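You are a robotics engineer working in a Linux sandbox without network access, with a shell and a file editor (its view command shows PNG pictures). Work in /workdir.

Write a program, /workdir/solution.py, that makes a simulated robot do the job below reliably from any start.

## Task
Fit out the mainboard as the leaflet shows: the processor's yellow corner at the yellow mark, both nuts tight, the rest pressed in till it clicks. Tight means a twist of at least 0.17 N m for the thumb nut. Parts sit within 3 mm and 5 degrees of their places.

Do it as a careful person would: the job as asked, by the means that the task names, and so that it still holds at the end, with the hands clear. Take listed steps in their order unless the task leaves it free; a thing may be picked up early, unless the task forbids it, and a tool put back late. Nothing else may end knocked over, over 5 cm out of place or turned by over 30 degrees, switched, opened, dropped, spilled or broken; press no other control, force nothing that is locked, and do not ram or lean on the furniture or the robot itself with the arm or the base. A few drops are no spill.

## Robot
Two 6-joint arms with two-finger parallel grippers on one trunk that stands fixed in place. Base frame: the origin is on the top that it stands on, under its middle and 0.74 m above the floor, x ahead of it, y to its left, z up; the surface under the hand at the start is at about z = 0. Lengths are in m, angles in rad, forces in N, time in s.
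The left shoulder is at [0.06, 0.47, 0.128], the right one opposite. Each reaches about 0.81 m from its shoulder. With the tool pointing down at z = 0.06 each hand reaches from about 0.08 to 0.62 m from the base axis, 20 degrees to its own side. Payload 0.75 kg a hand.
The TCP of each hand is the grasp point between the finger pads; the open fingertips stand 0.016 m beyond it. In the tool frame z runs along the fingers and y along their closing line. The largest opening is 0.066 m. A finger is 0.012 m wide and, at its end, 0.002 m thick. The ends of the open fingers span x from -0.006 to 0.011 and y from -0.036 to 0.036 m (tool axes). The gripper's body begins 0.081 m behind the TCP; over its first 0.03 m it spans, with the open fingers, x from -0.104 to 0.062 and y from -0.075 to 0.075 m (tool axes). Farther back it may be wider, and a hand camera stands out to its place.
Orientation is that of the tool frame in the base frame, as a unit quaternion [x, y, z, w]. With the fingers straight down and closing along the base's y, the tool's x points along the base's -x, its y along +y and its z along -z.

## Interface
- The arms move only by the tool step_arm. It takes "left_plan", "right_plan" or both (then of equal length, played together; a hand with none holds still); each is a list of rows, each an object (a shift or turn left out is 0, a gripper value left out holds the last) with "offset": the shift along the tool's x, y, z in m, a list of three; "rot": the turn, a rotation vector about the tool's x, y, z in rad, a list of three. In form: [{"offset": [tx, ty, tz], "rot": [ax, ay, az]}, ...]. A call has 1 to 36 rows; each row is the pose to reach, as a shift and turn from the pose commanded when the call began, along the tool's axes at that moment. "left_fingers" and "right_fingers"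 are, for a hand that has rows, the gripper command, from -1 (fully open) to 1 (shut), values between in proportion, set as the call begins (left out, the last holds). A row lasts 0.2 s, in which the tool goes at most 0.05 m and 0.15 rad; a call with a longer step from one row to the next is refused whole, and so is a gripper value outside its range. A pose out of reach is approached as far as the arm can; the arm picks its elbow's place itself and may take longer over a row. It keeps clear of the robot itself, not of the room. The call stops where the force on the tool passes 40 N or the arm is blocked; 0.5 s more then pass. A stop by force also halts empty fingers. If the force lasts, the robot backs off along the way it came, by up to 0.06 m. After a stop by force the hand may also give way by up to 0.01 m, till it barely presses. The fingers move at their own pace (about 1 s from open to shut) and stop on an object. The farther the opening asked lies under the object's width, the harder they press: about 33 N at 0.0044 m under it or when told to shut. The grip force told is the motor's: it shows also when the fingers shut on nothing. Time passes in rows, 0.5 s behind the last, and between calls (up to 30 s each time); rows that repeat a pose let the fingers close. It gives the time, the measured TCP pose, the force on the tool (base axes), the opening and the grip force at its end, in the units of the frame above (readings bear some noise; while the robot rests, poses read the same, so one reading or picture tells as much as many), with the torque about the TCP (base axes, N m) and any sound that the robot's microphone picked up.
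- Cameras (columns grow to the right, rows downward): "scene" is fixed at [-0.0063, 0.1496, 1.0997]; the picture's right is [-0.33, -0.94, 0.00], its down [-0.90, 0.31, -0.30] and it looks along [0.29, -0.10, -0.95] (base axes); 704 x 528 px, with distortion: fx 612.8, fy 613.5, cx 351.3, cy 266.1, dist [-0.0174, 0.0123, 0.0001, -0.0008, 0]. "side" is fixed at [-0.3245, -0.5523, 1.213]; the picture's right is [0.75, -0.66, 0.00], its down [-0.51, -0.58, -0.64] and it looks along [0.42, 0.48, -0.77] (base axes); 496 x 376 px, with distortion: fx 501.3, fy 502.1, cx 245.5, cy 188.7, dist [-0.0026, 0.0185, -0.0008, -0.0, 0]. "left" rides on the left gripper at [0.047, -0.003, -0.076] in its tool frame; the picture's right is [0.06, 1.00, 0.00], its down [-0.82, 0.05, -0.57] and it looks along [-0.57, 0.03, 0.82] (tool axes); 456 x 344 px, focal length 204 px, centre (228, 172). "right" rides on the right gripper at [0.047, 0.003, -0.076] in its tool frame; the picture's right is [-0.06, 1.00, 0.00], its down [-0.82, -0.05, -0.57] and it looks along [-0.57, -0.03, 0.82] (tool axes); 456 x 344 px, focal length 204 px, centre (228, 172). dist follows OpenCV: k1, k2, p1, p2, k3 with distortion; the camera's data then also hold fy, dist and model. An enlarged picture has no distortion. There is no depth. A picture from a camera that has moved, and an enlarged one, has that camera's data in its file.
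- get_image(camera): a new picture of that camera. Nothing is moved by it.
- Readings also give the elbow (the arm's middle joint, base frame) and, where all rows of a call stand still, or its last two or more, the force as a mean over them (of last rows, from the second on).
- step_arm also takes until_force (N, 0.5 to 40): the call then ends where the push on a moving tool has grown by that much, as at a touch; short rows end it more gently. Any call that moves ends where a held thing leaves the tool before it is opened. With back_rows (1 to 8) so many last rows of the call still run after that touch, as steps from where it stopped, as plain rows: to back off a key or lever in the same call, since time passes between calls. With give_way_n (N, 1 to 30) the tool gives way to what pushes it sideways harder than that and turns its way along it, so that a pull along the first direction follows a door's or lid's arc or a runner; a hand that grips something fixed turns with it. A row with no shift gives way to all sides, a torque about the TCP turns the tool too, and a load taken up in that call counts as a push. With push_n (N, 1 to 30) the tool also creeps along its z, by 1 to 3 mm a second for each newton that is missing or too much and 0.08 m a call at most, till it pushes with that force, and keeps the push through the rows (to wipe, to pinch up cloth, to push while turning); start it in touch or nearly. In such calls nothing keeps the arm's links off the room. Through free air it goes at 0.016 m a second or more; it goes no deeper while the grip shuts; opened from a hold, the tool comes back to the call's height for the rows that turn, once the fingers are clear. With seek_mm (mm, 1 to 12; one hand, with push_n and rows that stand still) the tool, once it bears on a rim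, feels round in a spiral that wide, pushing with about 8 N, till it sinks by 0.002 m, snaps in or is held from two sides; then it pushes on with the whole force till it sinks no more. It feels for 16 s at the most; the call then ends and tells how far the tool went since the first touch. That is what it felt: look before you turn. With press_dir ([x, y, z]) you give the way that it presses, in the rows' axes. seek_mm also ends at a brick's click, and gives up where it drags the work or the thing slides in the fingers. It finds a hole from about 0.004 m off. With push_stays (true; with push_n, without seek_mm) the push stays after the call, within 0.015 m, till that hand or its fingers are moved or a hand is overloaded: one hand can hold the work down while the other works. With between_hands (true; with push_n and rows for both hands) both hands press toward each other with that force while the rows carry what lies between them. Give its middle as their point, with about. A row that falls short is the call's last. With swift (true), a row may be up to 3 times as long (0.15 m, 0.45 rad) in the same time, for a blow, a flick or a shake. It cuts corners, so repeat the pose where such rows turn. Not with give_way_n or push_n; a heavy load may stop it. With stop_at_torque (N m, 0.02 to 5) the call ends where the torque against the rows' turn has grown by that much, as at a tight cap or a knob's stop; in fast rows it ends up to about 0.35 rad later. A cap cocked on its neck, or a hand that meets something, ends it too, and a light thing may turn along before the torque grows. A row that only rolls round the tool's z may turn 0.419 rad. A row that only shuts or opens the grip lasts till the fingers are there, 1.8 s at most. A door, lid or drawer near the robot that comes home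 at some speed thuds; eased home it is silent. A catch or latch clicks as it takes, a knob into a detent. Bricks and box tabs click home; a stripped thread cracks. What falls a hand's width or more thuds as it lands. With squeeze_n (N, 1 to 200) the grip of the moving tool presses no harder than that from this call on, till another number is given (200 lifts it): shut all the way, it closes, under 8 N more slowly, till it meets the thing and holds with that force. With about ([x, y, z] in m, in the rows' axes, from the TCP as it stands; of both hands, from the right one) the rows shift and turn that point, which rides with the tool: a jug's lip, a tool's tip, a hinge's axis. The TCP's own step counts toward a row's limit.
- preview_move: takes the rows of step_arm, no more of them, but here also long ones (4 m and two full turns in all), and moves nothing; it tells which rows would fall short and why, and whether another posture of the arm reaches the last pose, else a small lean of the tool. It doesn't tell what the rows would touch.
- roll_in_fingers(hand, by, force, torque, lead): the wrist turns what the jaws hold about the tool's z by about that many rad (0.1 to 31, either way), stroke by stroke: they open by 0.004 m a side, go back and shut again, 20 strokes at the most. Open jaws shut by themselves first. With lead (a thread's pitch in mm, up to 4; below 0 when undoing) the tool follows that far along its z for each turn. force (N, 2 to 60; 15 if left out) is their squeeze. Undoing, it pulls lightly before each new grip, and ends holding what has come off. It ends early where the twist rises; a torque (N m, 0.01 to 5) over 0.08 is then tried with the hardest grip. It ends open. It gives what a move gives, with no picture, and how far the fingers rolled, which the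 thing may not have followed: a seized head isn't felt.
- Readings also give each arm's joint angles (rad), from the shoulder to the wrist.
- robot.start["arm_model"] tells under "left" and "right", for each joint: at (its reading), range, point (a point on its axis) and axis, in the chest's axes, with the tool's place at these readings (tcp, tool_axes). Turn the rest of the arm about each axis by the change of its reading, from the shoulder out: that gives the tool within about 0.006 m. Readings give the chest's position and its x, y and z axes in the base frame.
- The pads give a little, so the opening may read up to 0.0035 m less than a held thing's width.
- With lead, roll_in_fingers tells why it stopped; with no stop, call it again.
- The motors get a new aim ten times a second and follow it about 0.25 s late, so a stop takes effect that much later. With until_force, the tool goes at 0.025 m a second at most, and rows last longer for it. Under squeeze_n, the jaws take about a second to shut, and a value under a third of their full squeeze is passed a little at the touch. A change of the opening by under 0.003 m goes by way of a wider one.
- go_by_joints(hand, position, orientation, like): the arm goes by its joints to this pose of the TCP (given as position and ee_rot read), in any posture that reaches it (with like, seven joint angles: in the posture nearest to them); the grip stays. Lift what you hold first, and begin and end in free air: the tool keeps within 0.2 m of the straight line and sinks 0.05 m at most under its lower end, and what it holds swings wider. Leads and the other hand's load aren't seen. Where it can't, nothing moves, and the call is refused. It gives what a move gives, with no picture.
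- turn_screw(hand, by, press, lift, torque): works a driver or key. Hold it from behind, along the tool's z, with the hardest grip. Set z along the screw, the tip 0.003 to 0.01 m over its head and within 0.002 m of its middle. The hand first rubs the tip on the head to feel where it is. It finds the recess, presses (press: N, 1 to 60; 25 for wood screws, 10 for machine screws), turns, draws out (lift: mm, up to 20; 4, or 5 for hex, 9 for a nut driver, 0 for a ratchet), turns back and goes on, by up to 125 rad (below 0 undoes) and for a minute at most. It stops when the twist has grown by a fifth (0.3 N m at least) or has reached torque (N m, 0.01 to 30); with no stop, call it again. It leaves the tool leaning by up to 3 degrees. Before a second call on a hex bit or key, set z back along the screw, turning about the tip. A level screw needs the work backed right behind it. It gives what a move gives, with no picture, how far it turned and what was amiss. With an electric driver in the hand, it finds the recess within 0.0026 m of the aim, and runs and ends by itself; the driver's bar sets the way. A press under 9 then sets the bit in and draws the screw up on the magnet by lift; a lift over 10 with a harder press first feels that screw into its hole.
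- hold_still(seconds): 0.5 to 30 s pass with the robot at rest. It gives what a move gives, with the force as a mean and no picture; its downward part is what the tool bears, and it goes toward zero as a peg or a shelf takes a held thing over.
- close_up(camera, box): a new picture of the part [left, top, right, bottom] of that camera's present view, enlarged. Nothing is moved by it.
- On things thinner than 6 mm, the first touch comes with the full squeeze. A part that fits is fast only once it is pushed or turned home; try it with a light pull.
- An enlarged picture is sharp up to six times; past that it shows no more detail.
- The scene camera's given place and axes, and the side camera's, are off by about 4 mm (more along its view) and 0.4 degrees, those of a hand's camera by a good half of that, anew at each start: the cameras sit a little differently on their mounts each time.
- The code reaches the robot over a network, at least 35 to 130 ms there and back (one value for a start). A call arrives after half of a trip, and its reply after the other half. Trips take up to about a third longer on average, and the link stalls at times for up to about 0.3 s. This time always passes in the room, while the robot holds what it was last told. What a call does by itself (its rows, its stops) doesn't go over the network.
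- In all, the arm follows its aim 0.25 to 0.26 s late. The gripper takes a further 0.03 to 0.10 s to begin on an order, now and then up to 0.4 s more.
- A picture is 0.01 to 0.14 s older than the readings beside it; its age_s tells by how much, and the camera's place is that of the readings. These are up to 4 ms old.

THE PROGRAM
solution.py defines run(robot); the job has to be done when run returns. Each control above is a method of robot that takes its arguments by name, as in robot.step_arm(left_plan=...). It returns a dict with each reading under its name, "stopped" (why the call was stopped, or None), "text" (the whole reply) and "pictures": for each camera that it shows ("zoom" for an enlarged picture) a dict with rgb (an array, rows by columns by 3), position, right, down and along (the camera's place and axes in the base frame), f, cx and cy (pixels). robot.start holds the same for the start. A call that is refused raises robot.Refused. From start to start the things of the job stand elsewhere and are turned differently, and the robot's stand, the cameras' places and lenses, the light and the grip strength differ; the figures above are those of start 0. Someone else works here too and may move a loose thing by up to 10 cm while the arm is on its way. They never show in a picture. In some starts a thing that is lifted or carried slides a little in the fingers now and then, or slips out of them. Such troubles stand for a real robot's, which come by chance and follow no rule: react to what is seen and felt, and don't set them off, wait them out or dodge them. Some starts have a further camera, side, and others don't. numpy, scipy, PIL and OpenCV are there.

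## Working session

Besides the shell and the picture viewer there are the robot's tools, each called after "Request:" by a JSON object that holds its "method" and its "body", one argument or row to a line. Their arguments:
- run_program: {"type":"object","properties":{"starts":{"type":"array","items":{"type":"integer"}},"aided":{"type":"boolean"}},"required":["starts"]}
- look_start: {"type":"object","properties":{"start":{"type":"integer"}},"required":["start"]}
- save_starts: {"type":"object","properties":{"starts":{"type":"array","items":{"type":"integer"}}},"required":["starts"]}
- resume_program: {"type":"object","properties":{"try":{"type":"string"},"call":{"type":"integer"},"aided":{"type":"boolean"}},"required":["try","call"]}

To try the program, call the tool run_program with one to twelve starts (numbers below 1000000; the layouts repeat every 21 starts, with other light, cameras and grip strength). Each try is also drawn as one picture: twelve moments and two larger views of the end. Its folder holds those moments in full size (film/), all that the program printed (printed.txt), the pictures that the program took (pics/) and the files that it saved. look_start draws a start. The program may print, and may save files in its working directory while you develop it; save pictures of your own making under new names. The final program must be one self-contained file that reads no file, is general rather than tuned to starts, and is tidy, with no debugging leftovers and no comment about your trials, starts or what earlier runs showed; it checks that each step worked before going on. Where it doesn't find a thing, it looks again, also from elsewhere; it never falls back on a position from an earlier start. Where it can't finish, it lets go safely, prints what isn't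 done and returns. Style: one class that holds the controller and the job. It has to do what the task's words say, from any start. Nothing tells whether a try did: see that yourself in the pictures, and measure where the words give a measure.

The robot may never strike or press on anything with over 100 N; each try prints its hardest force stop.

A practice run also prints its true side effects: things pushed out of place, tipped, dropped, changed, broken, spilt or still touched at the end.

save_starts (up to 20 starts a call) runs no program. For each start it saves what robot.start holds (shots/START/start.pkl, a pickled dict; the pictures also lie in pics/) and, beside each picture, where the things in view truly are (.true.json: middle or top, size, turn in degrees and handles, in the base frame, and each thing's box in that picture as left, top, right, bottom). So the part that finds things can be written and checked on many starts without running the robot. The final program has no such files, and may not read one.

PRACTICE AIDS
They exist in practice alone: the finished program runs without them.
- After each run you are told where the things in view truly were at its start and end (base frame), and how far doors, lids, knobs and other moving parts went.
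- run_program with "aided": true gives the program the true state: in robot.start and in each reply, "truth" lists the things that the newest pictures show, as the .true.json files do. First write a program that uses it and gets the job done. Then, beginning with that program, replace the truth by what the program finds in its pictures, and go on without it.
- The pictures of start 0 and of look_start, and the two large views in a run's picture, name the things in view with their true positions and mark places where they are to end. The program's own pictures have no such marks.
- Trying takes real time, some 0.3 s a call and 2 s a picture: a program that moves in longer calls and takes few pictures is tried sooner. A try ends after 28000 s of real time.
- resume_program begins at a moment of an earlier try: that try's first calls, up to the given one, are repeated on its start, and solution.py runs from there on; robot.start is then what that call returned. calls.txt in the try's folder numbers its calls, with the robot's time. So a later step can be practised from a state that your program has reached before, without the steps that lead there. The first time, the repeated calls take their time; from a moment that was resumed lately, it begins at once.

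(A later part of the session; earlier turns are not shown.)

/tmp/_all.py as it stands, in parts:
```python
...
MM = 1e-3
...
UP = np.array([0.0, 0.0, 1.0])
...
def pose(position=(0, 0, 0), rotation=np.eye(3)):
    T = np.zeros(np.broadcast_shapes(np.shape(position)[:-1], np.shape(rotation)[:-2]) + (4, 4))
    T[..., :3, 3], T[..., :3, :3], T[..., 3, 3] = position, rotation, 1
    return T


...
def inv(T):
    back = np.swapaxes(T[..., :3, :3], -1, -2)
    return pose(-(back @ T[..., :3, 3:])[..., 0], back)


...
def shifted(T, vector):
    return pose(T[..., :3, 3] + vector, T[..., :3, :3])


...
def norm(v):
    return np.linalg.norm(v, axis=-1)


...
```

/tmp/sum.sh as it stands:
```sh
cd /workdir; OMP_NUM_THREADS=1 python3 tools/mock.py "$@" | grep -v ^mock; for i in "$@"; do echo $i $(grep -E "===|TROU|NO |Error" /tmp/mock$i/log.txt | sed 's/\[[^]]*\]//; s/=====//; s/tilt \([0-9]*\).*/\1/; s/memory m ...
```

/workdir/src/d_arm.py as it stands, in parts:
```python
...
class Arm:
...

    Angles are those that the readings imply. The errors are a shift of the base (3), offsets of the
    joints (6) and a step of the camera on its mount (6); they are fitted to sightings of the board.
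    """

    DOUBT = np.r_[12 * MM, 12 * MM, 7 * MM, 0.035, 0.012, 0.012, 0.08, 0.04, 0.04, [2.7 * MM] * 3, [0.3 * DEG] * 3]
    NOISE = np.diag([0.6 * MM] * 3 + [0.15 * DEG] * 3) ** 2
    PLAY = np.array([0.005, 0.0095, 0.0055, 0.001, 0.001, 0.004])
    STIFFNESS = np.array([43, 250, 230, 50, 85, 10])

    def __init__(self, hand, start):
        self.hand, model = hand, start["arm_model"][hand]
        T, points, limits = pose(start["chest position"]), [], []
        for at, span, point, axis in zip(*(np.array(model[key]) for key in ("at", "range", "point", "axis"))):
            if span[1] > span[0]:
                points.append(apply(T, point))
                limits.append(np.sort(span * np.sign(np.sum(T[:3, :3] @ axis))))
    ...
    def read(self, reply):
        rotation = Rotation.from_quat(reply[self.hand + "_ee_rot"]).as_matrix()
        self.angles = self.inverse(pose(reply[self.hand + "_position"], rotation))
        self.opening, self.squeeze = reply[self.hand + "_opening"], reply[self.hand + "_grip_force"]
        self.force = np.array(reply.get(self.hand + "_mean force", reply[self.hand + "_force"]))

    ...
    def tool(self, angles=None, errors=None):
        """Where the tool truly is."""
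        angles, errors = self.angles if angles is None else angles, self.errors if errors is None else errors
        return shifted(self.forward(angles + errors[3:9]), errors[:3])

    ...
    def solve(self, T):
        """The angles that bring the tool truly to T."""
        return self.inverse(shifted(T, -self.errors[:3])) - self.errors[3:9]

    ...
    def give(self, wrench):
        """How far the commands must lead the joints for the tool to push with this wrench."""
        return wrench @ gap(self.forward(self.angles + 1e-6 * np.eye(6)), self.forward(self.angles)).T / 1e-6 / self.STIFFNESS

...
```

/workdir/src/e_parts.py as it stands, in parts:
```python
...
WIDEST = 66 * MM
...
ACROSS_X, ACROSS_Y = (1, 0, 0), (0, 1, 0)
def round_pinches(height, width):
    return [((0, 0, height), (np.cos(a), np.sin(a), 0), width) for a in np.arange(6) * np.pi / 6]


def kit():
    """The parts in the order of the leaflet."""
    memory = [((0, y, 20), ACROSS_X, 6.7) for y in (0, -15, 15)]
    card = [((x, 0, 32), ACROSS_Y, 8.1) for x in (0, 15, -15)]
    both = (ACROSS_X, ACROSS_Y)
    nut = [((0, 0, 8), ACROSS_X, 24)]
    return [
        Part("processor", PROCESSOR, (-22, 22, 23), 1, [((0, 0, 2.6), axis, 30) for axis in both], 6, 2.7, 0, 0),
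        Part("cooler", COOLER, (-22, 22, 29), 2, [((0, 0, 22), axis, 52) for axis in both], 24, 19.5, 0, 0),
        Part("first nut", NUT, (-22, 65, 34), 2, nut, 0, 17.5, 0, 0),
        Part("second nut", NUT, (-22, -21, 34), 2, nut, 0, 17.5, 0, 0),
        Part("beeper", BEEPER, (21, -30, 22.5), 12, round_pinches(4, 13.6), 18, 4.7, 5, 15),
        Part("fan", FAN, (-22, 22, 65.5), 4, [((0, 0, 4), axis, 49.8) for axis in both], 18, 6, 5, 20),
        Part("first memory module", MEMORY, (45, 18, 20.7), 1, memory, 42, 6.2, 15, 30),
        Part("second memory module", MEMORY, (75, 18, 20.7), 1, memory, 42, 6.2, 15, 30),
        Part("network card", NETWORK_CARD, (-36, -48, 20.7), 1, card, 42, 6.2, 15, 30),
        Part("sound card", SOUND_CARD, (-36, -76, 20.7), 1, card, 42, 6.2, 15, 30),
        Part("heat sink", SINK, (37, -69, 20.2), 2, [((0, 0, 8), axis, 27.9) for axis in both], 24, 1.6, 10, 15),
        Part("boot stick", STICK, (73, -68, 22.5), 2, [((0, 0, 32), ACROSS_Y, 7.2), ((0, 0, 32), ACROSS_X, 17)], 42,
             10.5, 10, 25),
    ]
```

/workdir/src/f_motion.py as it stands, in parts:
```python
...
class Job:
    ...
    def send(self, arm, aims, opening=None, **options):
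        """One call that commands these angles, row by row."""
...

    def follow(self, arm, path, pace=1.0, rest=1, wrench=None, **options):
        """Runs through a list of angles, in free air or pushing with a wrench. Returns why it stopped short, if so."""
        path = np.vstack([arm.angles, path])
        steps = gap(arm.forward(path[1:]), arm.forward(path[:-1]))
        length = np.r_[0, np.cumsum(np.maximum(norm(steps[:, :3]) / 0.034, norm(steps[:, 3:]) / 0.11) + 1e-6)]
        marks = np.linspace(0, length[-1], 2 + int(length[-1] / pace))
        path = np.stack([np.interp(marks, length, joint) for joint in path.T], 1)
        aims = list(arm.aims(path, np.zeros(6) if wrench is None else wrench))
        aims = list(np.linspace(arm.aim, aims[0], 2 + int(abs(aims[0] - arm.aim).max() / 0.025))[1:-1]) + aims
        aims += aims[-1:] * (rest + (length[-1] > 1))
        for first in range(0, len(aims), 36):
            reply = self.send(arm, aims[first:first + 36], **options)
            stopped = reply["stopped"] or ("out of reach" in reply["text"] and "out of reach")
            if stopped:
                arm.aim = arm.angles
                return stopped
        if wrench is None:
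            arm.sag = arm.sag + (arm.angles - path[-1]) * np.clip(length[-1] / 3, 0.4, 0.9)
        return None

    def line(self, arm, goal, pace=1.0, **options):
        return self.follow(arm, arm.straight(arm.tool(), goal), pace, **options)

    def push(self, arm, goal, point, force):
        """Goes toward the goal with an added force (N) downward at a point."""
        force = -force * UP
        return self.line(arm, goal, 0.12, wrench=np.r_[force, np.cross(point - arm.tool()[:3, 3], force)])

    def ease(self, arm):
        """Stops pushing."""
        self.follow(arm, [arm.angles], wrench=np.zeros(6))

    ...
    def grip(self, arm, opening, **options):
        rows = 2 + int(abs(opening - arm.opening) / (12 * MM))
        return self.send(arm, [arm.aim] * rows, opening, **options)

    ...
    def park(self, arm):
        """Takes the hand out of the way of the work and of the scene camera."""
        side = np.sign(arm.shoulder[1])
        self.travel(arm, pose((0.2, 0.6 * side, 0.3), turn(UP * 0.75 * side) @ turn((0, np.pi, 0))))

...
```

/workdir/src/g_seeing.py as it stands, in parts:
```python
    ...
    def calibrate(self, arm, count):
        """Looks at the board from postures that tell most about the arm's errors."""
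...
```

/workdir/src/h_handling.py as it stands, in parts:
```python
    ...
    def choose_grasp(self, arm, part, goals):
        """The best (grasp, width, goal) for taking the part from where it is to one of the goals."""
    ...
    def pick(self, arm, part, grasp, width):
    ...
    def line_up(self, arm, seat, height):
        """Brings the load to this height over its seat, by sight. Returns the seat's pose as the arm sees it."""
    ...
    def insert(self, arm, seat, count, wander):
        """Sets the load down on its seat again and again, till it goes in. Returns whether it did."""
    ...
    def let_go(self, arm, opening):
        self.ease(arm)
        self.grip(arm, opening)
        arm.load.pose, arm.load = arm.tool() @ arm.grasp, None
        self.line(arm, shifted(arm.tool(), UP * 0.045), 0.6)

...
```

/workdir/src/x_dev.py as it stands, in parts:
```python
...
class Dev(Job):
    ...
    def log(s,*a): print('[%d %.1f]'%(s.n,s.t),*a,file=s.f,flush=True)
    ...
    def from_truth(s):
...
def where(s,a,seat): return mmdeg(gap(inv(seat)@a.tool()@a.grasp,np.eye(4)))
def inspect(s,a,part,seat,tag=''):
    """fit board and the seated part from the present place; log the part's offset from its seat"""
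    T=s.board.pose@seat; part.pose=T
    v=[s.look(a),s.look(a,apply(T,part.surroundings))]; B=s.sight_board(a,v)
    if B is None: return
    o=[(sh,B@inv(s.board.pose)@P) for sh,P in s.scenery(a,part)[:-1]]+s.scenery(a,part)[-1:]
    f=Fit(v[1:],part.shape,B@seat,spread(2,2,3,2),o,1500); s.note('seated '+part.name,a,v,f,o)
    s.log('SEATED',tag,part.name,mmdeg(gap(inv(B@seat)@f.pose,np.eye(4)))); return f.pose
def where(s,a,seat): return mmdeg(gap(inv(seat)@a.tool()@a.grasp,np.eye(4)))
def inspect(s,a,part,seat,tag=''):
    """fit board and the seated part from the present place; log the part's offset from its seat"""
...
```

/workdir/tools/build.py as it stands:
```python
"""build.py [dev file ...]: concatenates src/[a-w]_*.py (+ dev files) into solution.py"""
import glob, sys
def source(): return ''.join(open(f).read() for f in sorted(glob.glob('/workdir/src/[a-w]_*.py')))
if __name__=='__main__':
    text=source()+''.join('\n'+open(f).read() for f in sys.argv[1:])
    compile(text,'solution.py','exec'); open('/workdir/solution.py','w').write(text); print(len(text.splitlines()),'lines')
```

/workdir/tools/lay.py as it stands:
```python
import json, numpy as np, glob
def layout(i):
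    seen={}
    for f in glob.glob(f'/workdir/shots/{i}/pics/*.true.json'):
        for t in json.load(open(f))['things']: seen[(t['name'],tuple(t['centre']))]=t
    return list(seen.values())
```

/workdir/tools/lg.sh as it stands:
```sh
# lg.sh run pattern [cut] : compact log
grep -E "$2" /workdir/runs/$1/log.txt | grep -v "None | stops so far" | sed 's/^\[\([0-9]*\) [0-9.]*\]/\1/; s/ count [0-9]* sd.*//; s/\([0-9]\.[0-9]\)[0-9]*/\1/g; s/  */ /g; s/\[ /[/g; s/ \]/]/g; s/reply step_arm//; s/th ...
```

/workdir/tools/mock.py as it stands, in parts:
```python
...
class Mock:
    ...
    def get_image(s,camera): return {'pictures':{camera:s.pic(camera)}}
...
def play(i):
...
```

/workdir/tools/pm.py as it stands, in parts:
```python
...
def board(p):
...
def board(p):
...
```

```bash
cd /workdir && bash tools/lg.sh 021_start4 "====|touch|down|along|across|yaw|SEEK|SEATED|snap|FAIL" 100 | head -90
```

```text
19 ===== first memory module tilt 12.0
42 touch [-0.9 0.5 6.3 0.3 -0.2 0.0] [-2.1 4. 6.3]
45 touch [1.1 0.9 6.9 0.4 -0.2 -0.0] [0. 0.8 5.7]
48 touch [2.7 0.3 6.8 0.2 -0.6 -0.1] [1.4 -0.2 5.3]
51 touch [-0.6 -0.4 6.4 0.2 -0.4 -0.1] [-0.8 2. 5.1]
52 down 8 [-0.7 -0.3 5.5 0.3 -0.5 0.] [-0.1 -0.4 11.1]
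53 along+ 8 [-0.7 -0.1 5.1 0.1 -0.5 -0.1] [-8.3 2.1 11.4]
54 along- 8 [-0.8 -0.0 5.1 0.3 -0.5 0.] [6.7 0.2 12.6]
55 across+ 8 [-0.6 -0.1 5.0 0.3 -0.5 -0.2] [-0.1 4.2 12.3]
56 across- 8 [-0.4 -0.2 4.9 0.3 -0.5 -0.1] [-2.0 0.4 12.9]
57 yaw+ 8 [-0.5 -0.2 4.8 0.3 -0.6 0.5] [-2.0 2.4 13.8]
58 yaw- 8 [-0.6 -0.3 4.8 0.2 -0.3 -0.9] [-1.8 2.5 12.5]
59 down 15 [-0.6 -0.3 4.0 0.2 -0.5 -0.4] [-0.1 0.8 18.7]
60 down 22 [-0.7 -0.4 3.5 0.3 -0.5 0.1] [-0.7 1.8 23.2]
61 down 28 [-0.7 -0.9 2.1 -0.0 -0.5 -0.1] [-0.9 0.9 27.8]
62 along+ 22 [-0.7 -0.4 1.2 -0.0 -0.5 0.1] [-10.5 -1.6 25.1]
63  None | heard: snap
63 along- 22 [-0.7 0.7 0.2 0.3 -0.6 0.2] [15.3 -0.6 25.1]
82 SEATED first memory module [-1.1 0.2 0.1 -0.2 0.1 -0.0] ([0.2, 0.1, 0.0], -89.0, 2)
82 ===== second memory module tilt 0.0
107 touch [-0.6 0.3 7.4 0.1 -0.1 0.0] [0.2 0.1 3.6]
108 down 8 [-0.4 0.3 6.0 0.1 -0.2 0.0] [0.8 -0.8 9.]
109 along+ 8 [-0.4 0.6 5.5 0.0 -0.3 0.0] [-4.6 -1.6 10.5]
110 along- 8 [-0.5 0.1 5.2 0.2 -0.2 0.0] [6.9 0.3 11.1]
111 across+ 8 [-0.4 0.1 5.1 0.2 -0.2 0.0] [-1.6 5.3 9.7]
112 across- 8 [-0.4 0.1 5.0 0.2 -0.2 0.0] [-0.6 -3.4 9.8]
113 yaw+ 8 [-0.5 0.1 5.0 0.1 -0.2 0.4] [-1.8 2.9 8.6]
114 yaw- 8 [-0.4 0.2 5.0 0.3 -0.2 -0.5] [1.4 -1.7 9.9]
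115 down 15 [-0.4 0.1 4.7 0.2 -0.2 -0.2] [-1.2 1.7 15.6]
116 down 22 [-0.5 0.2 3.8 0.2 -0.2 -0.1] [0.2 -0.4 23.4]
117 down 28 [-0.6 -0.4 2.7 0.1 -0.1 0.0] [-0.0 -0.0 25.9]
118 along+ 22 [-0.4 -0.4 2.5 0.1 -0.2 0.0] [-13.3 -1.8 25.1]
119 along- 22 [-0.4 -0.3 2.7 0.0 -0.3 -0.1] [9.8 2.9 25.3]
123 touch [-0.8 -0.8 3.1 -0.2 0.3 -0.0] [-2.8 4.5 -6.6]
126 touch [-1.3 -1.1 3.4 -0.3 0.4 -0.0] [2.4 -4.7 -11.9]
129 touch [-1.0 -1.6 4.4 -0.3 0.4 -0.0] [0.2 -0.7 -5.9]
132 touch [4. 1.9 10.0 0.2 -0.7 0.0] [-0.5 -1.6 2.7]
135 touch [2.1 1.7 9.3 0.3 -0.7 -0.0] [1. -0.4 6.1]
136  None | the left tool went since the first touch: [0.0, -0.0, -0.0]
136 SEEK [2.9 2.8 5.9 0.1 -0.5 -0.0] [-0.7 1.5 10.3]
140 touch [-1.1 1.4 4.0 0.2 0.1 0.0] [2.4 -3.2 3.1]
143 touch [-1. -0.5 5.5 0.0 -0. -0.0] [1.6 -1.7 6.7]
146 touch [-0.9 -0.5 6.1 0.1 -0.1 -0.1] [1.4 0.5 6.2]
149 touch [-0.6 -1.5 5.7 -0.2 0.3 -0.0] [-2.9 3.7 5.2]
152 touch [2.0 0.8 7.5 0.2 -0.3 -0.0] [-0.7 -0.6 5.3]
153 down 8 [1.9 1.5 5.8 0.2 -0.3 -0.0] [-0.3 1.2 9.3]
154 along+ 8 [1.9 1.7 5.7 0.2 -0.3 0.0] [-4.8 -0.8 12.8]
155 along- 8 [2.3 -0.4 5.8 0.2 -0.1 -0.2] [4.1 3.5 11.8]
156 across+ 8 [2.7 -0.5 5.7 0.1 -0.2 -0.4] [-1.0 4.2 11.3]
157 across- 8 [2.5 -0.4 5.6 0.2 -0.2 -0.1] [-2.6 -1.9 10.3]
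158 yaw+ 8 [2.5 -0.4 5.6 0.2 -0.2 0.1] [-2.4 1.3 11.8]
159 yaw- 8 [2.5 -0.4 5.6 0.0 -0.2 -0.7] [-2.5 2.4 12.4]
160 down 15 [2.6 -0.2 5.5 0.1 -0.3 -0.4] [-0.6 -0.7 17.8]
161 down 22 [2.6 -0.2 5.5 0.1 -0.4 -0.2] [-0.7 -0.0 27.4]
162 down 28 [2.6 -0.1 5.4 0.2 -0.4 -0.0] [-1.3 -0.4 32.1]
163 along+ 22 [-1.4 10.8 2.5 0.8 -0.1 0.6] [-9.0 -0.9 20.4]
164 along- 22 [-0.5 -0.4 2.1 0.4 0.3 -0.4] [13.8 2.4 22.3]
165 FAILED
171 SEATED second memory module [-0.0 0.9 3.9 2.3 0.0 0.0] ([0.2, 0.1, 0.0], -89.0, 3)
171 ===== network card tilt 0.0
194 touch [1.3 0.2 6.1 -0.0 -0.1 0.0] [-0.2 1.3 10.5]
197 touch [0.8 0.2 6.2 0.0 -0.0 0.0] [-1.1 0.7 10.3]
198  None | the left tool went since the first touch: [0.0, 0.0, -0.0]
198 SEEK [0.6 0.3 4.9 -0.0 -0.1 0.1] [-1.0 0.8 9.6]
202 touch [-1.2 0.1 5.8 -0. 0.3 0.0] [-0.9 -0.1 16.3]
205 touch [0.1 0.0 5.8 -0.0 0.0 0.1] [0.4 1.2 12.8]
206 down 8 [0.2 0.2 4.5 0.1 0.0 0.0] [-0.4 0.7 16.2]
207 along+ 8 [0.4 0.2 3.9 -0.0 0.0 0.0] [-1.8 7.2 19.]
208 along- 8 [0.5 0.2 3.7 -0.0 0.0 0.0] [-0.9 -3.3 20.0]
209 across+ 8 [0.6 0.6 3.7 0.1 0.0 0.1] [-4.1 1.6 20.6]
210 across- 8 [0.6 0.4 3.7 0.1 0.0 0.1] [1.6 2.6 19.9]
211 yaw+ 8 [0.6 0.3 3.6 0.0 -0.0 0.5] [-1.7 2.0 21.4]
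212 yaw- 8 [0.7 0.3 3.6 0.1 0.0 -0.3] [-1.0 1.4 19.0]
213 down 15 [0.7 0.3 3.4 0.0 -0.0 0.0] [-1.1 1.4 23.9]
214  None | heard: snap
214 down 22 [0.7 -0.0 0.8 -0.1 0.1 0.0] [0.8 -1.0 25.0]
220 SEATED network card [-0.0 0.3 4.3 0.6 0.1 0.1] ([0.2, 0.2, 0.0], -89.0, 0)
```

```bash
cd /workdir && python3 - <<'E'
import re
p='src/d_arm.py'; s=open(p).read()
s=s.replace("np.array([43, 250, 230, 50, 85, 10])","np.array([60, 250, 240, 42, 60, 20])"); open(p,'w').write(s)
p='src/e_parts.py'; s=open(p).read()
s=s.replace('''    nut = [((0, 0, 8), ACROSS_X, 24)]
''','''    nut = round_pinches(10.5, 24)
''').replace('(-22, 65, 34), 2,','(-22, 65, 34), 12,').replace('(-22, -21, 34), 2,','(-22, -21, 34), 12,')
open(p,'w').write(s)
p='src/f_motion.py'; s=open(p).read()
a=s.index('    def push(self'); b=s.index('    def ease(')
s=s[:a]+'''    def push(self, arm, goal, point, force, sway=None):
        """Goes toward the goal with an added force (N) down on a point, which may sway once round an ellipse."""
        forces = [-force * UP] * 2
        if sway is not None:
            forces[1:1] = [np.array([np.sin(a), np.cos(a)]) @ sway - force * UP for a in np.arange(6) * np.pi / 3]
        aim = arm.aims(np.array([arm.angles, arm.solve(goal)]), np.zeros(6))[0]
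        aims = [aim + arm.give(np.r_[f, np.cross(point - arm.tool()[:3, 3], f)]) for f in forces]
        return self.play(arm, aims)

'''+s[b:]
a=s.index('        aims = list(np.linspace(arm.aim, aims[0]'); b=s.index('    def line(')
s=s[:a]+'''        stopped = self.play(arm, aims + aims[-1:] * (rest + (length[-1] > 1)), **options)
        if wrench is None and not stopped:
            arm.sag = arm.sag + (arm.angles - path[-1]) * np.clip(length[-1] / 3, 0.4, 0.9)
        return stopped

'''+s[b:]
s=s.replace('''    def follow(self''','''    def play(self, arm, aims, **options):
        """Commands any number of rows. Returns why the arm stopped short, if it did."""
        aims = list(np.linspace(arm.aim, aims[0], 2 + int(abs(aims[0] - arm.aim).max() / 0.025))[1:-1]) + list(aims)
        for first in range(0, len(aims), 36):
            reply = self.send(arm, aims[first:first + 36], **options)
            stopped = reply["stopped"] or ("out of reach" in reply["text"] and "out of reach")
            if stopped:
                arm.aim = arm.angles
                return stopped
        return None

    def follow(self''')
open(p,'w').write(s)
E
cat > /tmp/x5.py <<'E'
def tz(s,a,p):
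    s.robot.get_image(camera='scene'); P=(a.tool()@a.grasp)[:3,3]
    return [(round(t['centre'][2]*1e3),t['tilt']) for n,t in s.truth.get(p.true_name,[]) if n==s.n and norm(np.array(t['centre'][:2])-P[:2])<.02]
def experiment(s):
    s.from_truth(); a=s.left
    s.park(s.right); s.calibrate(a,6); s.log('errors',a.errors*1e3)
    for i,p in enumerate(s.parts[6:10]):
        if p.pose is None or abs(p.pose[2,2])<.9: continue
        try:
            c=s.choose_grasp(a,p,[s.board.pose@x for x in p.seats])
            if c is None: s.log('NO GRASP',p.name); continue
            G,w,goal=c; seat=inv(s.board.pose)@goal; s.log('=====',p.name,'tilt',np.degrees(np.arccos(-G[2,2])))
            s.pick(a,p,G,w); n=s.clicks
            S=s.line_up(a,seat,p.rim+.005); lead=np.zeros(3)
            X,Y=S[:3,0],S[:3,1]
            if 'mem' in p.name: X,Y=Y,X
            for k in range(6):
                at=[shifted(S,lead+UP*(p.rim+z*MM))@inv(a.grasp) for z in(4,-2.5)]
                s.line(a,shifted(a.tool(),UP*max(0,at[0][2,3]-a.tool()[2,3])),.4); s.line(a,at[0],.4); s.line(a,at[1],.12,wrench=np.zeros(6))
                miss=(a.tool()@a.grasp-S)[:3,3]; s.log('touch',where(s,a,S),a.force,tz(s,a,p)); lead[:2]-=.4*miss[:2]
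                if abs(miss@Y)<.0008 and abs(miss@X)<.0012: break
            for F in(7,14,21,27,32,36,36,48):
                P=(a.tool()@a.grasp); sw=None if (i%2 or F>34) else np.array([X*min(F/3,5),Y*min(F/5,2.5)])
                st=s.push(a,shifted(pose(P[:3,3],S[:3,:3]),-UP*.0005)@inv(a.grasp),P[:3,3],F,sw); s.log(' down',F,sw is not None,where(s,a,S),a.force,tz(s,a,p))
                if s.clicks>n or st: break
            if s.clicks==n: s.log('FAILED')
            s.let_go(a,min(w+.005,WIDEST)); s.grip(a,WIDEST); inspect(s,a,p,seat)
        except Trouble as e:
            s.log('TROUBLE',e); 
            if a.load: return
E
python3 tools/build.py src/x_dev.py /tmp/x5.py && bash /tmp/sum.sh 4 17 && tail -3 /tmp/mock4/log.txt
```

```text
1122 lines
4 first ram 12 second ram 0 network card 0
17 first ram 17 second ram 6 sound card 0
[122 147.0] fit 28 board score 0.80 count 99 sd [0.2 0.2 0.2 0.2 0.2 0.2]
[122 147.0] fit 29 seated network card score 0.80 count 99 sd [0.2 0.2 0.2 0.2 0.2 0.2]
[122 147.0] SEATED  network card [-0.    0.    0.   -0.31  0.57  0.14] []
```

Request:
{"method": "run_program", "body": {
  "starts": [4,12,16,17],
  "aided": true
}}

```text
start 4: the program ran to its end; ended at 189 s after 148 calls; force stops 0; side effects: none; picture: runs/022_start4/film.png
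truly, at the start (base frame, m): mainboard test rig middle [0.269, 0.185, 0.026], turned -89.0 degrees; processor middle [0.285, 0.343, 0.017], turned -80.0 degrees; processor cooler middle [0.297, 0.481, 0.021], turned -97.0 degrees; thumb nut middle [0.473, 0.323, 0.008], turned -121.0 degrees; thumb nut middle [0.434, 0.432, 0.008], turned 133.0 degrees; cooler fan middle [0.525, 0.468, 0.008], turned 151.0 degrees; memory module middle [0.388, 0.02, 0.028], turned -96.0 degrees; memory module middle [0.384, -0.02, 0.028], turned -96.0 degrees; network card middle [0.296, 0.0, 0.038], turned -96.0 degrees; sound card middle [0.393, -0.106, 0.006], turned -180.0 degrees; chip heat sink middle [0.419, 0.348, 0.008], turned 28.0 degrees; boot stick middle [0.38, -0.055, 0.029], turned -96.0 degrees; beeper middle [0.072, 0.245, 0.007], turned 167.0 degrees; card holder middle [0.355, -0.007, 0.008], turned -96.0 degrees; ball top middle [0.334, -0.145, 0.016], turned -96.0 degrees; small orange button middle [0.395, -0.185, 0.015], turned -90.0 degrees
truly, at the end (base frame, m): mainboard test rig middle [0.269, 0.185, 0.026], turned -89.0 degrees; processor middle [0.285, 0.343, 0.017], turned -80.0 degrees; processor cooler middle [0.297, 0.481, 0.021], turned -97.0 degrees; thumb nut middle [0.473, 0.323, 0.008], turned -121.0 degrees; thumb nut middle [0.434, 0.432, 0.008], turned 133.0 degrees; cooler fan middle [0.525, 0.468, 0.008], turned 151.0 degrees; memory module middle [0.289, 0.111, 0.041], turned -89.0 degrees; memory module middle [0.288, 0.141, 0.039], turned -89.0 degrees; network card middle [0.22, 0.221, 0.049], turned -89.0 degrees; sound card middle [0.393, -0.106, 0.006], turned -180.0 degrees; chip heat sink middle [0.419, 0.348, 0.008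], turned 28.0 degrees; boot stick middle [0.38, -0.055, 0.029], turned -96.0 degrees; beeper middle [0.072, 0.245, 0.007], turned 167.0 degrees; processor rest middle [0.285, 0.343, 0.007], turned -80.0 degrees; card holder middle [0.355, -0.007, 0.008], turned -96.0 degrees; arcade stick case middle [0.33, -0.44, 0.026], turned -90.0 degrees

start 12: the program ran to its end; ended at 191 s after 153 calls; force stops 2, the hardest at 40 N; side effects: none; picture: runs/022_start12/film.png
truly, at the start (base frame, m): mainboard test rig middle [0.347, 0.144, 0.026], turned 2.0 degrees; processor middle [0.186, 0.354, 0.017], turned -63.0 degrees; processor cooler middle [0.298, 0.417, 0.021], turned -86.0 degrees; thumb nut middle [0.36, 0.319, 0.008], turned 170.0 degrees; thumb nut middle [0.458, 0.347, 0.008], turned 109.0 degrees; cooler fan middle [0.45, 0.473, 0.008], turned -121.0 degrees; memory module middle [0.378, -0.014, 0.028], turned -88.0 degrees; memory module middle [0.379, -0.053, 0.028], turned -88.0 degrees; network card middle [0.197, 0.183, 0.006], turned -90.0 degrees; sound card middle [0.249, -0.047, 0.038], turned -88.0 degrees; chip heat sink middle [0.269, 0.497, 0.008], turned 0.0 degrees; boot stick middle [0.38, -0.089, 0.029], turned -88.0 degrees; beeper middle [0.243, 0.33, 0.007], turned -40.0 degrees; arcade stick case middle [0.33, -0.44, 0.026], turned -90.0 degrees; leaflet middle [0.629, -0.44, 0.133], turned -90.0 degrees; shaft sleeve middle [0.395, -0.25, 0.016], turned -90.0 degrees
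truly, at the end (base frame, m): mainboard test rig middle [0.347, 0.144, 0.026], turned 2.0 degrees; processor middle [0.186, 0.354, 0.017], turned -63.0 degrees; processor cooler middle [0.298, 0.417, 0.021], turned -86.0 degrees; thumb nut middle [0.36, 0.319, 0.008], turned 170.0 degrees; thumb nut middle [0.458, 0.347, 0.008], turned 109.0 degrees; cooler fan middle [0.45, 0.473, 0.008], turned -121.0 degrees; memory module middle [0.421, 0.164, 0.041], turned 2.0 degrees; memory module middle [0.391, 0.163, 0.043], turned 2.0 degrees; network card middle [0.197, 0.183, 0.006], turned -90.0 degrees; sound card middle [0.313, 0.067, 0.049], turned 2.0 degrees; chip heat sink middle [0.269, 0.497, 0.008], turned 0.0 degrees; boot stick middle [0.38, -0.087, 0.029], turned -88.0 degrees; beeper middle [0.243, 0.33, 0.007], turned -40.0 degrees; card holder middle [0.349, -0.043, 0.008], turned -88.0 degrees; ball top middle [0.33, -0.175, 0.016], turned -90.0 degrees; small orange button middle [0.395, -0.185, 0.015], turned -90.0 degrees

start 16: the program ran to its end; ended at 201 s after 168 calls; force stops 0; side effects: none; picture: runs/022_start16/film.png
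truly, at the start (base frame, m): mainboard test rig middle [0.264, 0.17, 0.026], turned 173.0 degrees; processor middle [0.254, 0.336, 0.017], turned -89.0 degrees; processor cooler middle [0.439, 0.1, 0.021], turned -12.0 degrees; thumb nut middle [0.327, 0.378, 0.008], turned -54.0 degrees; thumb nut middle [0.421, 0.453, 0.008], turned 97.0 degrees; cooler fan middle [0.248, 0.458, 0.008], turned 164.0 degrees; memory module middle [0.376, -0.044, 0.028], turned -96.0 degrees; memory module middle [0.373, -0.083, 0.028], turned -96.0 degrees; network card middle [0.284, -0.064, 0.038], turned -96.0 degrees; sound card middle [0.188, -0.043, 0.006], turned -130.0 degrees; chip heat sink middle [0.441, 0.277, 0.008], turned 22.0 degrees; boot stick middle [0.369, -0.119, 0.029], turned -96.0 degrees; beeper middle [0.363, 0.506, 0.007], turned -97.0 degrees; arcade stick case middle [0.33, -0.44, 0.026], turned -90.0 degrees; leaflet middle [0.629, -0.44, 0.133], turned -90.0 degrees; shaft sleeve middle [0.395, -0.25, 0.016], turned -90.0 degrees
truly, at the end (base frame, m): mainboard test rig middle [0.264, 0.17, 0.026], turned 173.0 degrees; processor middle [0.254, 0.336, 0.017], turned -89.0 degrees; processor cooler middle [0.439, 0.1, 0.021], turned -12.0 degrees; thumb nut middle [0.327, 0.378, 0.008], turned -54.0 degrees; thumb nut middle [0.421, 0.453, 0.008], turned 97.0 degrees; cooler fan middle [0.248, 0.458, 0.008], turned 164.0 degrees; memory module middle [0.188, 0.161, 0.041], turned 173.0 degrees; memory module middle [0.218, 0.157, 0.041], turned 173.0 degrees; network card middle [0.306, 0.213, 0.052], turned 173.0 degrees; sound card middle [0.188, -0.043, 0.006], turned -130.0 degrees; chip heat sink middle [0.441, 0.277, 0.008], turned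 22.0 degrees; boot stick middle [0.369, -0.119, 0.029], turned -96.0 degrees; beeper middle [0.363, 0.506, 0.007], turned -97.0 degrees; processor rest middle [0.254, 0.336, 0.007], turned -89.0 degrees; leaflet middle [0.605, 0.162, 0.133], turned -94.0 degrees; card holder middle [0.344, -0.07, 0.008], turned -96.0 degrees

start 17: the program ran to its end; ended at 188 s after 159 calls; force stops 0; side effects: none; picture: runs/022_start17/film.png
truly, at the start (base frame, m): mainboard test rig middle [0.25, 0.235, 0.026], turned -172.0 degrees; processor middle [0.268, 0.427, 0.017], turned -82.0 degrees; processor cooler middle [0.447, 0.264, 0.021], turned -30.0 degrees; thumb nut middle [0.486, 0.389, 0.008], turned -80.0 degrees; thumb nut middle [0.379, 0.537, 0.008], turned 63.0 degrees; cooler fan middle [0.253, 0.502, 0.008], turned -72.0 degrees; memory module middle [0.407, 0.012, 0.028], turned -93.0 degrees; memory module middle [0.405, -0.028, 0.028], turned -93.0 degrees; network card middle [0.168, 0.008, 0.006], turned 47.0 degrees; sound card middle [0.276, -0.009, 0.038], turned -93.0 degrees; chip heat sink middle [0.42, 0.483, 0.008], turned 93.0 degrees; boot stick middle [0.403, -0.064, 0.029], turned -93.0 degrees; beeper middle [0.489, 0.433, 0.007], turned 125.0 degrees; arcade stick case middle [0.33, -0.39, 0.026], turned -90.0 degrees; leaflet middle [0.629, -0.39, 0.133], turned -90.0 degrees; processor rest middle [0.268, 0.427, 0.007], turned -82.0 degrees
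truly, at the end (base frame, m): mainboard test rig middle [0.25, 0.235, 0.026], turned -172.0 degrees; processor middle [0.268, 0.427, 0.017], turned -82.0 degrees; processor cooler middle [0.447, 0.264, 0.021], turned -30.0 degrees; thumb nut middle [0.486, 0.389, 0.008], turned -80.0 degrees; thumb nut middle [0.379, 0.537, 0.008], turned 63.0 degrees; cooler fan middle [0.253, 0.502, 0.008], turned -72.0 degrees; memory module middle [0.178, 0.207, 0.041], turned -172.0 degrees; memory module middle [0.207, 0.211, 0.041], turned -172.0 degrees; network card middle [0.168, 0.008, 0.006], turned 47.0 degrees; sound card middle [0.276, 0.315, 0.049], turned -172.0 degrees; chip heat sink middle [0.42, 0.483, 0.008], turned 93.0 degrees; boot stick middle [0.403, -0.064, 0.029], turned -93.0 degrees; beeper middle [0.489, 0.433, 0.007], turned 125.0 degrees; processor rest middle [0.268, 0.427, 0.007], turned -82.0 degrees; leaflet middle [0.629, 0.22, 0.133], turned -90.0 degrees; card holder middle [0.375, -0.016, 0.008], turned -93.0 degrees
```

```bash
cd /workdir; for r in 4 12 16 17; do echo "-- $r"; bash tools/lg.sh 022_start$r "====|touch|down|snap|FAIL|stop|TROU" 110 | head -45; done
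```

```text
-- 4
19 ===== first memory module tilt 12.0
45 touch [-0.6 0.6 5.6 0.0 -0.0 0.1] [0. 1.8 5.1] [(45, 1)]
47 down 7 True [-0.4 0.6 4.5 -0.1 -0.1 0.0] [0.5 0. 9.9] [(44, 1)]
49 down 14 True [-0.7 0.5 3.4 -0.0 0.1 0.1] [-0.1 1.8 13.7] [(43, 2)]
51 down 21 True [-0.9 0.3 3.0 -0.0 -0.4 0.1] [2.9 -3. 18.2] [(43, 2)]
53 down 27 True [-0.7 0.1 1.0 -0.2 0.0 0.2] [1.3 -1.3 23.5] [(41, 2)]
55 down 32 True [-0.8 0.2 0.6 -0.0 -0.2 0.1] [3.3 -2.1 23.6] [(41, 2)]
56  None | heard: snap
57 down 36 False [-0.7 0.2 -1.2 -0.1 -0.0 0.2] [0.4 1.2 28.] [(39, 2)]
63 ===== second memory module tilt 0.0
87 touch [0.8 0.1 6.5 0.0 -0.2 0.0] [0.6 0.6 5.4] [(45, 1)]
91 touch [-0.6 1.1 7.1 0.1 0.0 -0.0] [1.2 1.9 5.3] [(45, 1)]
93 down 7 False [-0.7 1.2 6.6 -0.0 -0.0 -0.0] [-0.2 -1.3 4.7] [(45, 1)]
95 down 14 False [-0.8 0.9 5.5 -0.0 -0.1 -0.0] [0.7 -1.9 11.2] [(44, 1)]
97 down 21 False [-0.8 0.8 4.6 0.1 0.1 -0.1] [-1.1 -0.9 18.5] [(43, 1)]
99 down 27 False [-0.8 0.7 4.3 0.1 0.1 -0.1] [1.2 -3. 21.9] [(43, 2)]
101 down 32 False [-0.9 -0.0 2.7 -0.0 0.0 -0.2] [0.2 -3.9 27.3] [(41, 3)]
103 down 36 False [-0.8 -0.0 2.5 -0.0 -0.0 0.0] [2.2 -2.6 31.5] [(41, 2)]
105 down 36 False [-0.7 -0.1 2.4 -0.0 -0.0 0.0] [0.7 -1.4 32.5] [(41, 2)]
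107 down 48 False [-0.9 -0.4 -2.3 0.0 -0.0 -0.0] [1.7 -3. 36.4] [(41, 3)]
107 FAILED
113 ===== network card tilt 0.0
134 touch [-0.3 -0.3 5.5 -0.1 -0. -0.0] [-0.4 0.2 7.6] [(54, 0)]
136 down 7 True [-0.4 -0.2 5.0 0.4 -0.1 0.0] [0.9 -1.3 5.3] [(54, 1)]
138 down 14 True [-0.4 -0.2 4. -0.2 0.2 -0.0] [-1.7 0.3 14.7] [(53, 0)]
140 down 21 True [-0.5 -0.2 3.7 0.3 -0.3 -0.0] [3.9 -5.6 13.2] [(52, 1)]
141  None | heard: snap
142 down 27 True [-0.8 -0.2 0.4 -0.1 0.1 -0.1] [0.4 -0.2 18.7] [(49, 0)]
-- 12
19 ===== first memory module tilt 29.9
45 touch [0.0 -1.0 7.4 -0.2 -0.2 0.0] [1.2 -2.5 2.3] [(46, 1)]
47 down 7 True [0.0 -1.0 5.9 -0.1 -0.0 0.1] [0.3 0.1 8.4] [(44, 0)]
49 down 14 True [0.1 -1.1 5.3 -0.3 -0.1 -0.0] [-0.8 1.8 14.4] [(44, 0)]
51 down 21 True [0. -0.8 4.0 -0.5 0.4 0.5] [-3.6 6.3 21.9] [(43, 1)]
53 down 27 True [-0.1 -2.2 -3.1 -1.0 0.4 0.3] [3.3 -3. 23.7] [(43, 1)]
55 down 32 True [0.0 -3.1 -8.1 -0.9 0.4 0.6] [-6.9 12. 28.7] [(43, 2)]
56  stop 2 : the force on the tool passed its limit at 40 N (the readings are from after the stop);  | stopped
57 down 36 False [0.1 -3.3 -8.4 -0.9 0.5 0.5] [3.4 -4.9 4.2] [(43, 2)]
57 FAILED
63 ===== second memory module tilt 12.0
87 touch [0.0 -0.6 6.8 -0.0 -0.0 -0.1] [-2.3 0. 5.3] [(45, 1)]
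89 down 7 False [0.2 -0.5 6.1 0.2 0.0 0.0] [-6. 6. 9.8] [(44, 1)]
91 down 14 False [0.1 -0.6 5.8 -0.2 -0.0 0.1] [3.6 -3. 13.8] [(44, 1)]
93 down 21 False [0.2 -0.8 3.8 -0.2 0.0 0.0] [-5.5 6.5 21.7] [(42, 1)]
95 down 27 False [-0.1 -1.3 -2.3 -0.1 0.4 0.1] [-0.6 3. 24.4] [(41, 2)]
97 down 32 False [-0.0 -1.4 -6.0 -0.4 0.1 0.2] [1. 0.2 27.4] [(41, 2)]
98  stop 3 : the force on the tool passed its limit at 40 N (the readings are from after the stop);  | stopped
99 down 36 False [0.0 -1.8 -6.3 -0.4 0.1 0.2] [1.2 -2.6 0.7] [(41, 2)]
99 FAILED
105 ===== sound card tilt 0.0
129 touch [1.6 -1.4 6.5 -0.2 -0.1 -0.0] [0.1 0.2 4.3] [(55, 0)]
133 touch [1.3 -0.5 6.4 -0.3 -0.2 0.2] [0.8 -0.1 1.6] [(54, 0)]
137 touch [-0.3 -0.5 6.5 -0.3 -0.1 0.1] [2.4 -3.5 4.5] [(55, 1)]
139 down 7 False [-0.2 -0.5 6.2 -0.1 -0.1 0.0] [-2.8 5.1 5.8] [(54, 1)]
141 down 14 False [-0.4 -0.3 5.4 0.0 -0.0 -0.0] [-1. 3.9 13.4] [(54, 1)]
143 down 21 False [-0.5 -0.1 4.7 -0.0 -0.0 -0.0] [2.3 -4.1 19.1] [(52, 1)]
145 down 27 False [-0.4 -0.0 3.9 -0.0 0.0 0.1] [0.1 1.8 24.3] [(52, 0)]
146  None | heard: snap
147 down 32 False [-0.6 0.4 1.0 0.0 0.2 0.1] [3.1 -2.7 30.4] [(49, 0)]
-- 16
20 ===== first memory module tilt 29.9
46 touch [0.5 0.5 4.5 0.1 0.2 -0.3] [0.9 -0.4 4.8] [(43, 2)]
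48 down 7 True [0.3 0.6 4.4 0.0 0.1 -0.0] [-2.8 8.7 13.3] [(43, 2)]
50 down 14 True [0.4 0.4 4. -0.1 -0.0 -0.1] [0.4 2.3 15.3] [(42, 3)]
52 down 21 True [0.6 0.5 3.8 0.1 0.5 -0.4] [1.4 -2. 21.5] [(42, 3)]
54 down 27 True [0.8 0.1 3.4 -0.2 0.3 -0.4] [-1.4 3.3 27.7] [(42, 3)]
56 down 32 True [0.9 0.0 2.5 -0.1 0.4 -0.7] [2.7 -4.9 30.5] [(42, 3)]
58 down 36 False [0.9 -0.0 1.3 -0.2 0.5 -0.6] [1. -2.4 31.5] [(42, 3)]
60 down 36 False [1.0 -0.5 -0.4 -0.3 0.5 -0.6] [1.8 -4.7 30.9] [(42, 3)]
62 down 48 False [0.9 -4.1 -9.3 -1.2 0.1 -0.6] [6.5 -13.4 27.9] [(41, 2)]
62 FAILED
68 ===== second memory module tilt 17.9
94 touch [-0.1 1.4 6.2 0.2 -0.1 -0.0] [-0.8 4.2 10.3] [(44, 1)]
98 touch [-0.1 1. 5.9 0.0 -0.0 -0.0] [0. 2. 8.3] [(44, 0)]
100 down 7 False [0.3 0.8 5.4 -0.0 -0.0 0.0] [0.6 1.6 12.5] [(44, 1)]
102 down 14 False [0.4 0.6 5.5 0.0 -0.0 -0.0] [-0.9 1.9 14.8] [(44, 1)]
104 down 21 False [0.5 0.5 4.6 -0.0 -0.1 -0.0] [0.6 -0.7 18.9] [(43, 1)]
106 down 27 False [0.6 0.2 4.1 -0.1 -0.0 -0.1] [1.5 -2.8 24.6] [(43, 2)]
108 down 32 False [1.0 0.2 4.0 -0.1 -0.2 -0.2] [3.4 -8.3 25.7] [(42, 2)]
110 down 36 False [1.0 -0.4 2.6 -0.2 0.0 -0.2] [5.4 -11.7 25.8] [(41, 2)]
112 down 36 False [1.0 -0.4 2.4 -0.1 -0. -0.5] [2.1 -10.2 26.7] [(41, 2)]
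114 down 48 False [1.5 -0.7 1.8 -0.3 -0.0 -0.4] [4.8 -15.2 28.4] [(41, 2)]
114 FAILED
120 ===== network card tilt 6.0
146 touch [-0.7 0.1 4.7 -0.0 -0.1 0.0] [0. -0.3 5.9] [(53, 3)]
148 down 7 True [0.4 -0.1 4.6 -0.2 -0.1 -0.1] [-1.5 1.1 4.7] [(53, 3)]
150 down 14 True [0.4 -0.1 4.5 0.1 0. -0.1] [2.2 -3.2 10.] [(52, 4)]
152 down 21 True [1.2 -0.3 3.9 -0.3 -0.2 -0.1] [-2.3 0.3 21.1] [(52, 4)]
154 down 27 True [1.1 -0.3 3.8 0.2 0.0 0.0] [2.5 -4.7 21.5] [(52, 4)]
156 down 32 True [1.1 -0.2 3.7 -0.1 -0. -0.1] [-2.7 2.7 28.5] [(52, 4)]
158 down 36 False [1.2 -0.3 3.6 -0.1 -0.1 -0.1] [1.6 -3.7 30.7] [(52, 4)]
160 down 36 False [1.2 -0.3 3.6 -0.1 -0.1 -0.1] [3.3 -4.5 34.6] [(52, 4)]
162 down 48 False [1.1 -0.4 3.4 -0.1 -0. 0.] [1.5 -2.5 39.8] [(52, 4)]
162 FAILED
-- 17
20 ===== first memory module tilt 17.9
42 touch [-0.1 1.2 4.4 0.1 0.0 -0.1] [-1. 0.7 4.] [(44, 2)]
46 touch [0.2 0.4 5.4 0.2 -0.0 -0.0] [-1.8 3. 9.5] [(45, 2)]
48 down 7 True [0.1 0.6 4.8 -0.1 -0.1 0.0] [-0.9 3.1 9.] [(44, 1)]
50 down 14 True [0.3 0.5 4.4 0.0 0.0 -0.1] [1.5 -1.7 10.5] [(43, 1)]
52 down 21 True [0.4 0.1 2.9 -0.2 -0.0 0.2] [2. -2.1 18.8] [(42, 2)]
54 down 27 True [0.5 -0.1 1.8 0.0 0.0 -0.2] [3.1 -7.5 19.3] [(41, 2)]
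56 down 32 True [0.7 -0.5 0.7 -0.2 0.1 -0.1] [2.8 -4.7 27.6] [(41, 2)]
58 down 36 False [0.9 -0.6 0.6 -0.1 -0.0 -0.4] [2.5 -7.3 29.5] [(41, 2)]
60 down 36 False [0.9 -0.6 0.4 -0.1 0.0 -0.2] [6. -9.5 26.2] [(41, 2)]
62 down 48 False [1.3 -4. -4.7 -1.0 -0.1 -0.3] [7.7 -13.3 26.8] [(41, 2)]
62 FAILED
68 ===== second memory module tilt 6.0
92 touch [0.2 0.6 5.1 0.3 -0.1 0.2] [-1.5 3. 8.3] [(44, 0)]
94 down 7 False [0.2 0.6 4.6 0.0 -0.2 0.2] [-1.6 4.4 11.5] [(44, 0)]
96 down 14 False [0.4 0.6 4.4 0. 0.0 0.1] [-0.3 1.1 15.5] [(44, 0)]
98 down 21 False [0.4 0.4 3.5 -0.0 -0.0 0.1] [0.6 -1.9 20.] [(43, 0)]
100 down 27 False [0.5 0.1 2.6 -0.0 -0.0 0.0] [1.9 -3.6 23.] [(42, 1)]
102 down 32 False [0.9 -0.5 1.4 -0.0 -0.0 -0.2] [1.8 -6.4 25.7] [(41, 2)]
104 down 36 False [0.7 -0.5 0.9 -0.0 0.1 -0.0] [3.6 -7.2 28.7] [(41, 2)]
106 down 36 False [0.8 -0.4 0.7 -0.0 0.1 -0.0] [1.5 -4.4 30.7] [(41, 2)]
108 down 48 False [1.1 -2.3 -3.9 -0.7 0. -0.2] [2.9 -9.8 29.6] [(41, 2)]
108 FAILED
114 ===== sound card tilt 0.0
137 touch [-1.2 0.3 5.2 -0.2 0.1 0.0] [-0.4 1.5 9.1] [(54, 1)]
141 touch [-0.8 -0.0 5.1 -0.0 0.1 -0.0] [-0.5 1. 9.5] [(54, 1)]
143 down 7 False [-0.7 -0.2 4.1 -0.2 0.0 -0.1] [-4. 1.2 11.9] [(53, 1)]
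145 down 14 False [-0.7 -0.2 3.9 0.0 0.2 -0.1] [2.4 -2.9 13.2] [(53, 1)]
147 down 21 False [-0.6 -0.1 2.5 -0.3 -0.2 -0.1] [-2.4 1. 20.3] [(52, 1)]
149 down 27 False [-0.1 -0.5 1.5 -0.2 -0.1 -0.1] [3.4 -3.4 20.7] [(51, 1)]
151 down 32 False [-0.2 -0.4 0.3 -0.0 0.1 -0.1] [5.2 -1.9 23.6] [(50, 1)]
152  None | heard: snap
153 down 36 False [-0.7 -0.6 -0.6 -0.0 0.1 -0.1] [-0.8 1. 32.3] [(49, 1)]
```

```bash
cd /workdir && grep -E "fit .* seated|SEATED" runs/022_start16/log.txt runs/022_start17/log.txt | cut -c1-200; python3 - <<'E'
import sys; sys.path.insert(0,'tools')
from lay import layout
for i in (4,12,16,17,0,1):
    print(i,[(t['name'],t['tilt'],t['size']) for t in layout(i) if t['name'] in('memory module','network card','sound card')])
print([t for t in layout(16) if t['name']=='memory module'][0])
E
ls runs/022_start16/film
```

```text
runs/022_start16/log.txt:[68 93.3] fit 13 seated first memory module score 0.71 count 296 sd [0.72 0.53 0.39 0.36 1.16 0.05]
runs/022_start16/log.txt:[68 93.3] SEATED  first memory module [-0.06 -1.45  3.41  0.52  0.61  0.06] ([0.218, 0.157, 0.041], 173.0, 2)
runs/022_start16/log.txt:[120 144.3] fit 21 seated second memory module score 0.61 count 284 sd [0.79 0.57 0.56 0.53 1.26 0.07]
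runs/022_start16/log.txt:[120 144.3] SEATED  second memory module [0.07 0.24 2.18 1.34 0.6  0.1 ] ([0.188, 0.161, 0.041], 173.0, 2)
runs/022_start16/log.txt:[168 200.9] fit 29 seated network card score 0.63 count 276 sd [0.64 0.4  0.55 0.47 0.82 0.09]
runs/022_start16/log.txt:[168 200.9] SEATED  network card [ 0.38 -0.03  5.42  0.51  1.85  0.14] ([0.306, 0.213, 0.052], 173.0, 4)
runs/022_start17/log.txt:[68 97.2] fit 13 seated first memory module score 0.62 count 283 sd [0.79 0.49 0.48 0.47 1.26 0.06]
runs/022_start17/log.txt:[68 97.2] SEATED  first memory module [-0.11 -1.38  2.86  0.39  0.55  0.  ] ([0.207, 0.211, 0.041], -172.0, 2)
runs/022_start17/log.txt:[114 143.0] fit 21 seated second memory module score 0.37 count 351 sd [0.16 0.48 0.54 0.64 0.27 0.08]
runs/022_start17/log.txt:[114 143.0] SEATED  second memory module [0.2  0.02 1.88 1.12 0.03 0.09] ([0.178, 0.207, 0.041], -172.0, 1)
runs/022_start17/log.txt:[159 187.3] fit 29 seated sound card score 0.48 count 187 sd [0.29 0.31 0.43 0.38 0.38 0.09]
runs/022_start17/log.txt:[159 187.3] SEATED  sound card [-0.16 -0.35  0.09  0.05 -0.91  0.  ] ([0.276, 0.315, 0.049], -172.0, 0)
4 [('memory module', 0, [0.007, 0.133, 0.036]), ('memory module', 0, [0.007, 0.133, 0.036]), ('network card', 0, [0.094, 0.016, 0.056]), ('sound card', 90, [0.094, 0.016, 0.056])]
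12 [('memory module', 0, [0.007, 0.133, 0.036]), ('memory module', 0, [0.007, 0.133, 0.036]), ('network card', 90, [0.094, 0.016, 0.056]), ('sound card', 0, [0.094, 0.016, 0.056])]
16 [('memory module', 0, [0.007, 0.133, 0.036]), ('memory module', 0, [0.007, 0.133, 0.036]), ('network card', 0, [0.094, 0.016, 0.056]), ('sound card', 90, [0.094, 0.016, 0.056])]
17 [('memory module', 0, [0.007, 0.133, 0.036]), ('memory module', 0, [0.007, 0.133, 0.036]), ('network card', 90, [0.094, 0.016, 0.056]), ('sound card', 0, [0.094, 0.016, 0.056])]
0 [('memory module', 0, [0.007, 0.133, 0.036]), ('memory module', 0, [0.007, 0.133, 0.036]), ('network card', 90, [0.094, 0.016, 0.056]), ('sound card', 79, [0.094, 0.016, 0.056])]
1 [('memory module', 0, [0.007, 0.133, 0.036]), ('memory module', 0, [0.007, 0.133, 0.036]), ('network card', 90, [0.094, 0.016, 0.056]), ('sound card', 90, [0.094, 0.016, 0.056])]
{'name': 'memory module', 'centre': [0.376, -0.044, 0.028], 'size': [0.007, 0.133, 0.036], 'yaw': -96.0, 'tilt': 0, 'foot_top_z': [0.01, 0.046]}
00_0s.png
01_35s.png
02_70s.png
03_79s.png
04_85s.png
05_106s.png
06_130s.png
07_134s.png
08_153s.png
09_179s.png
10_191s.png
11_201s.png
```

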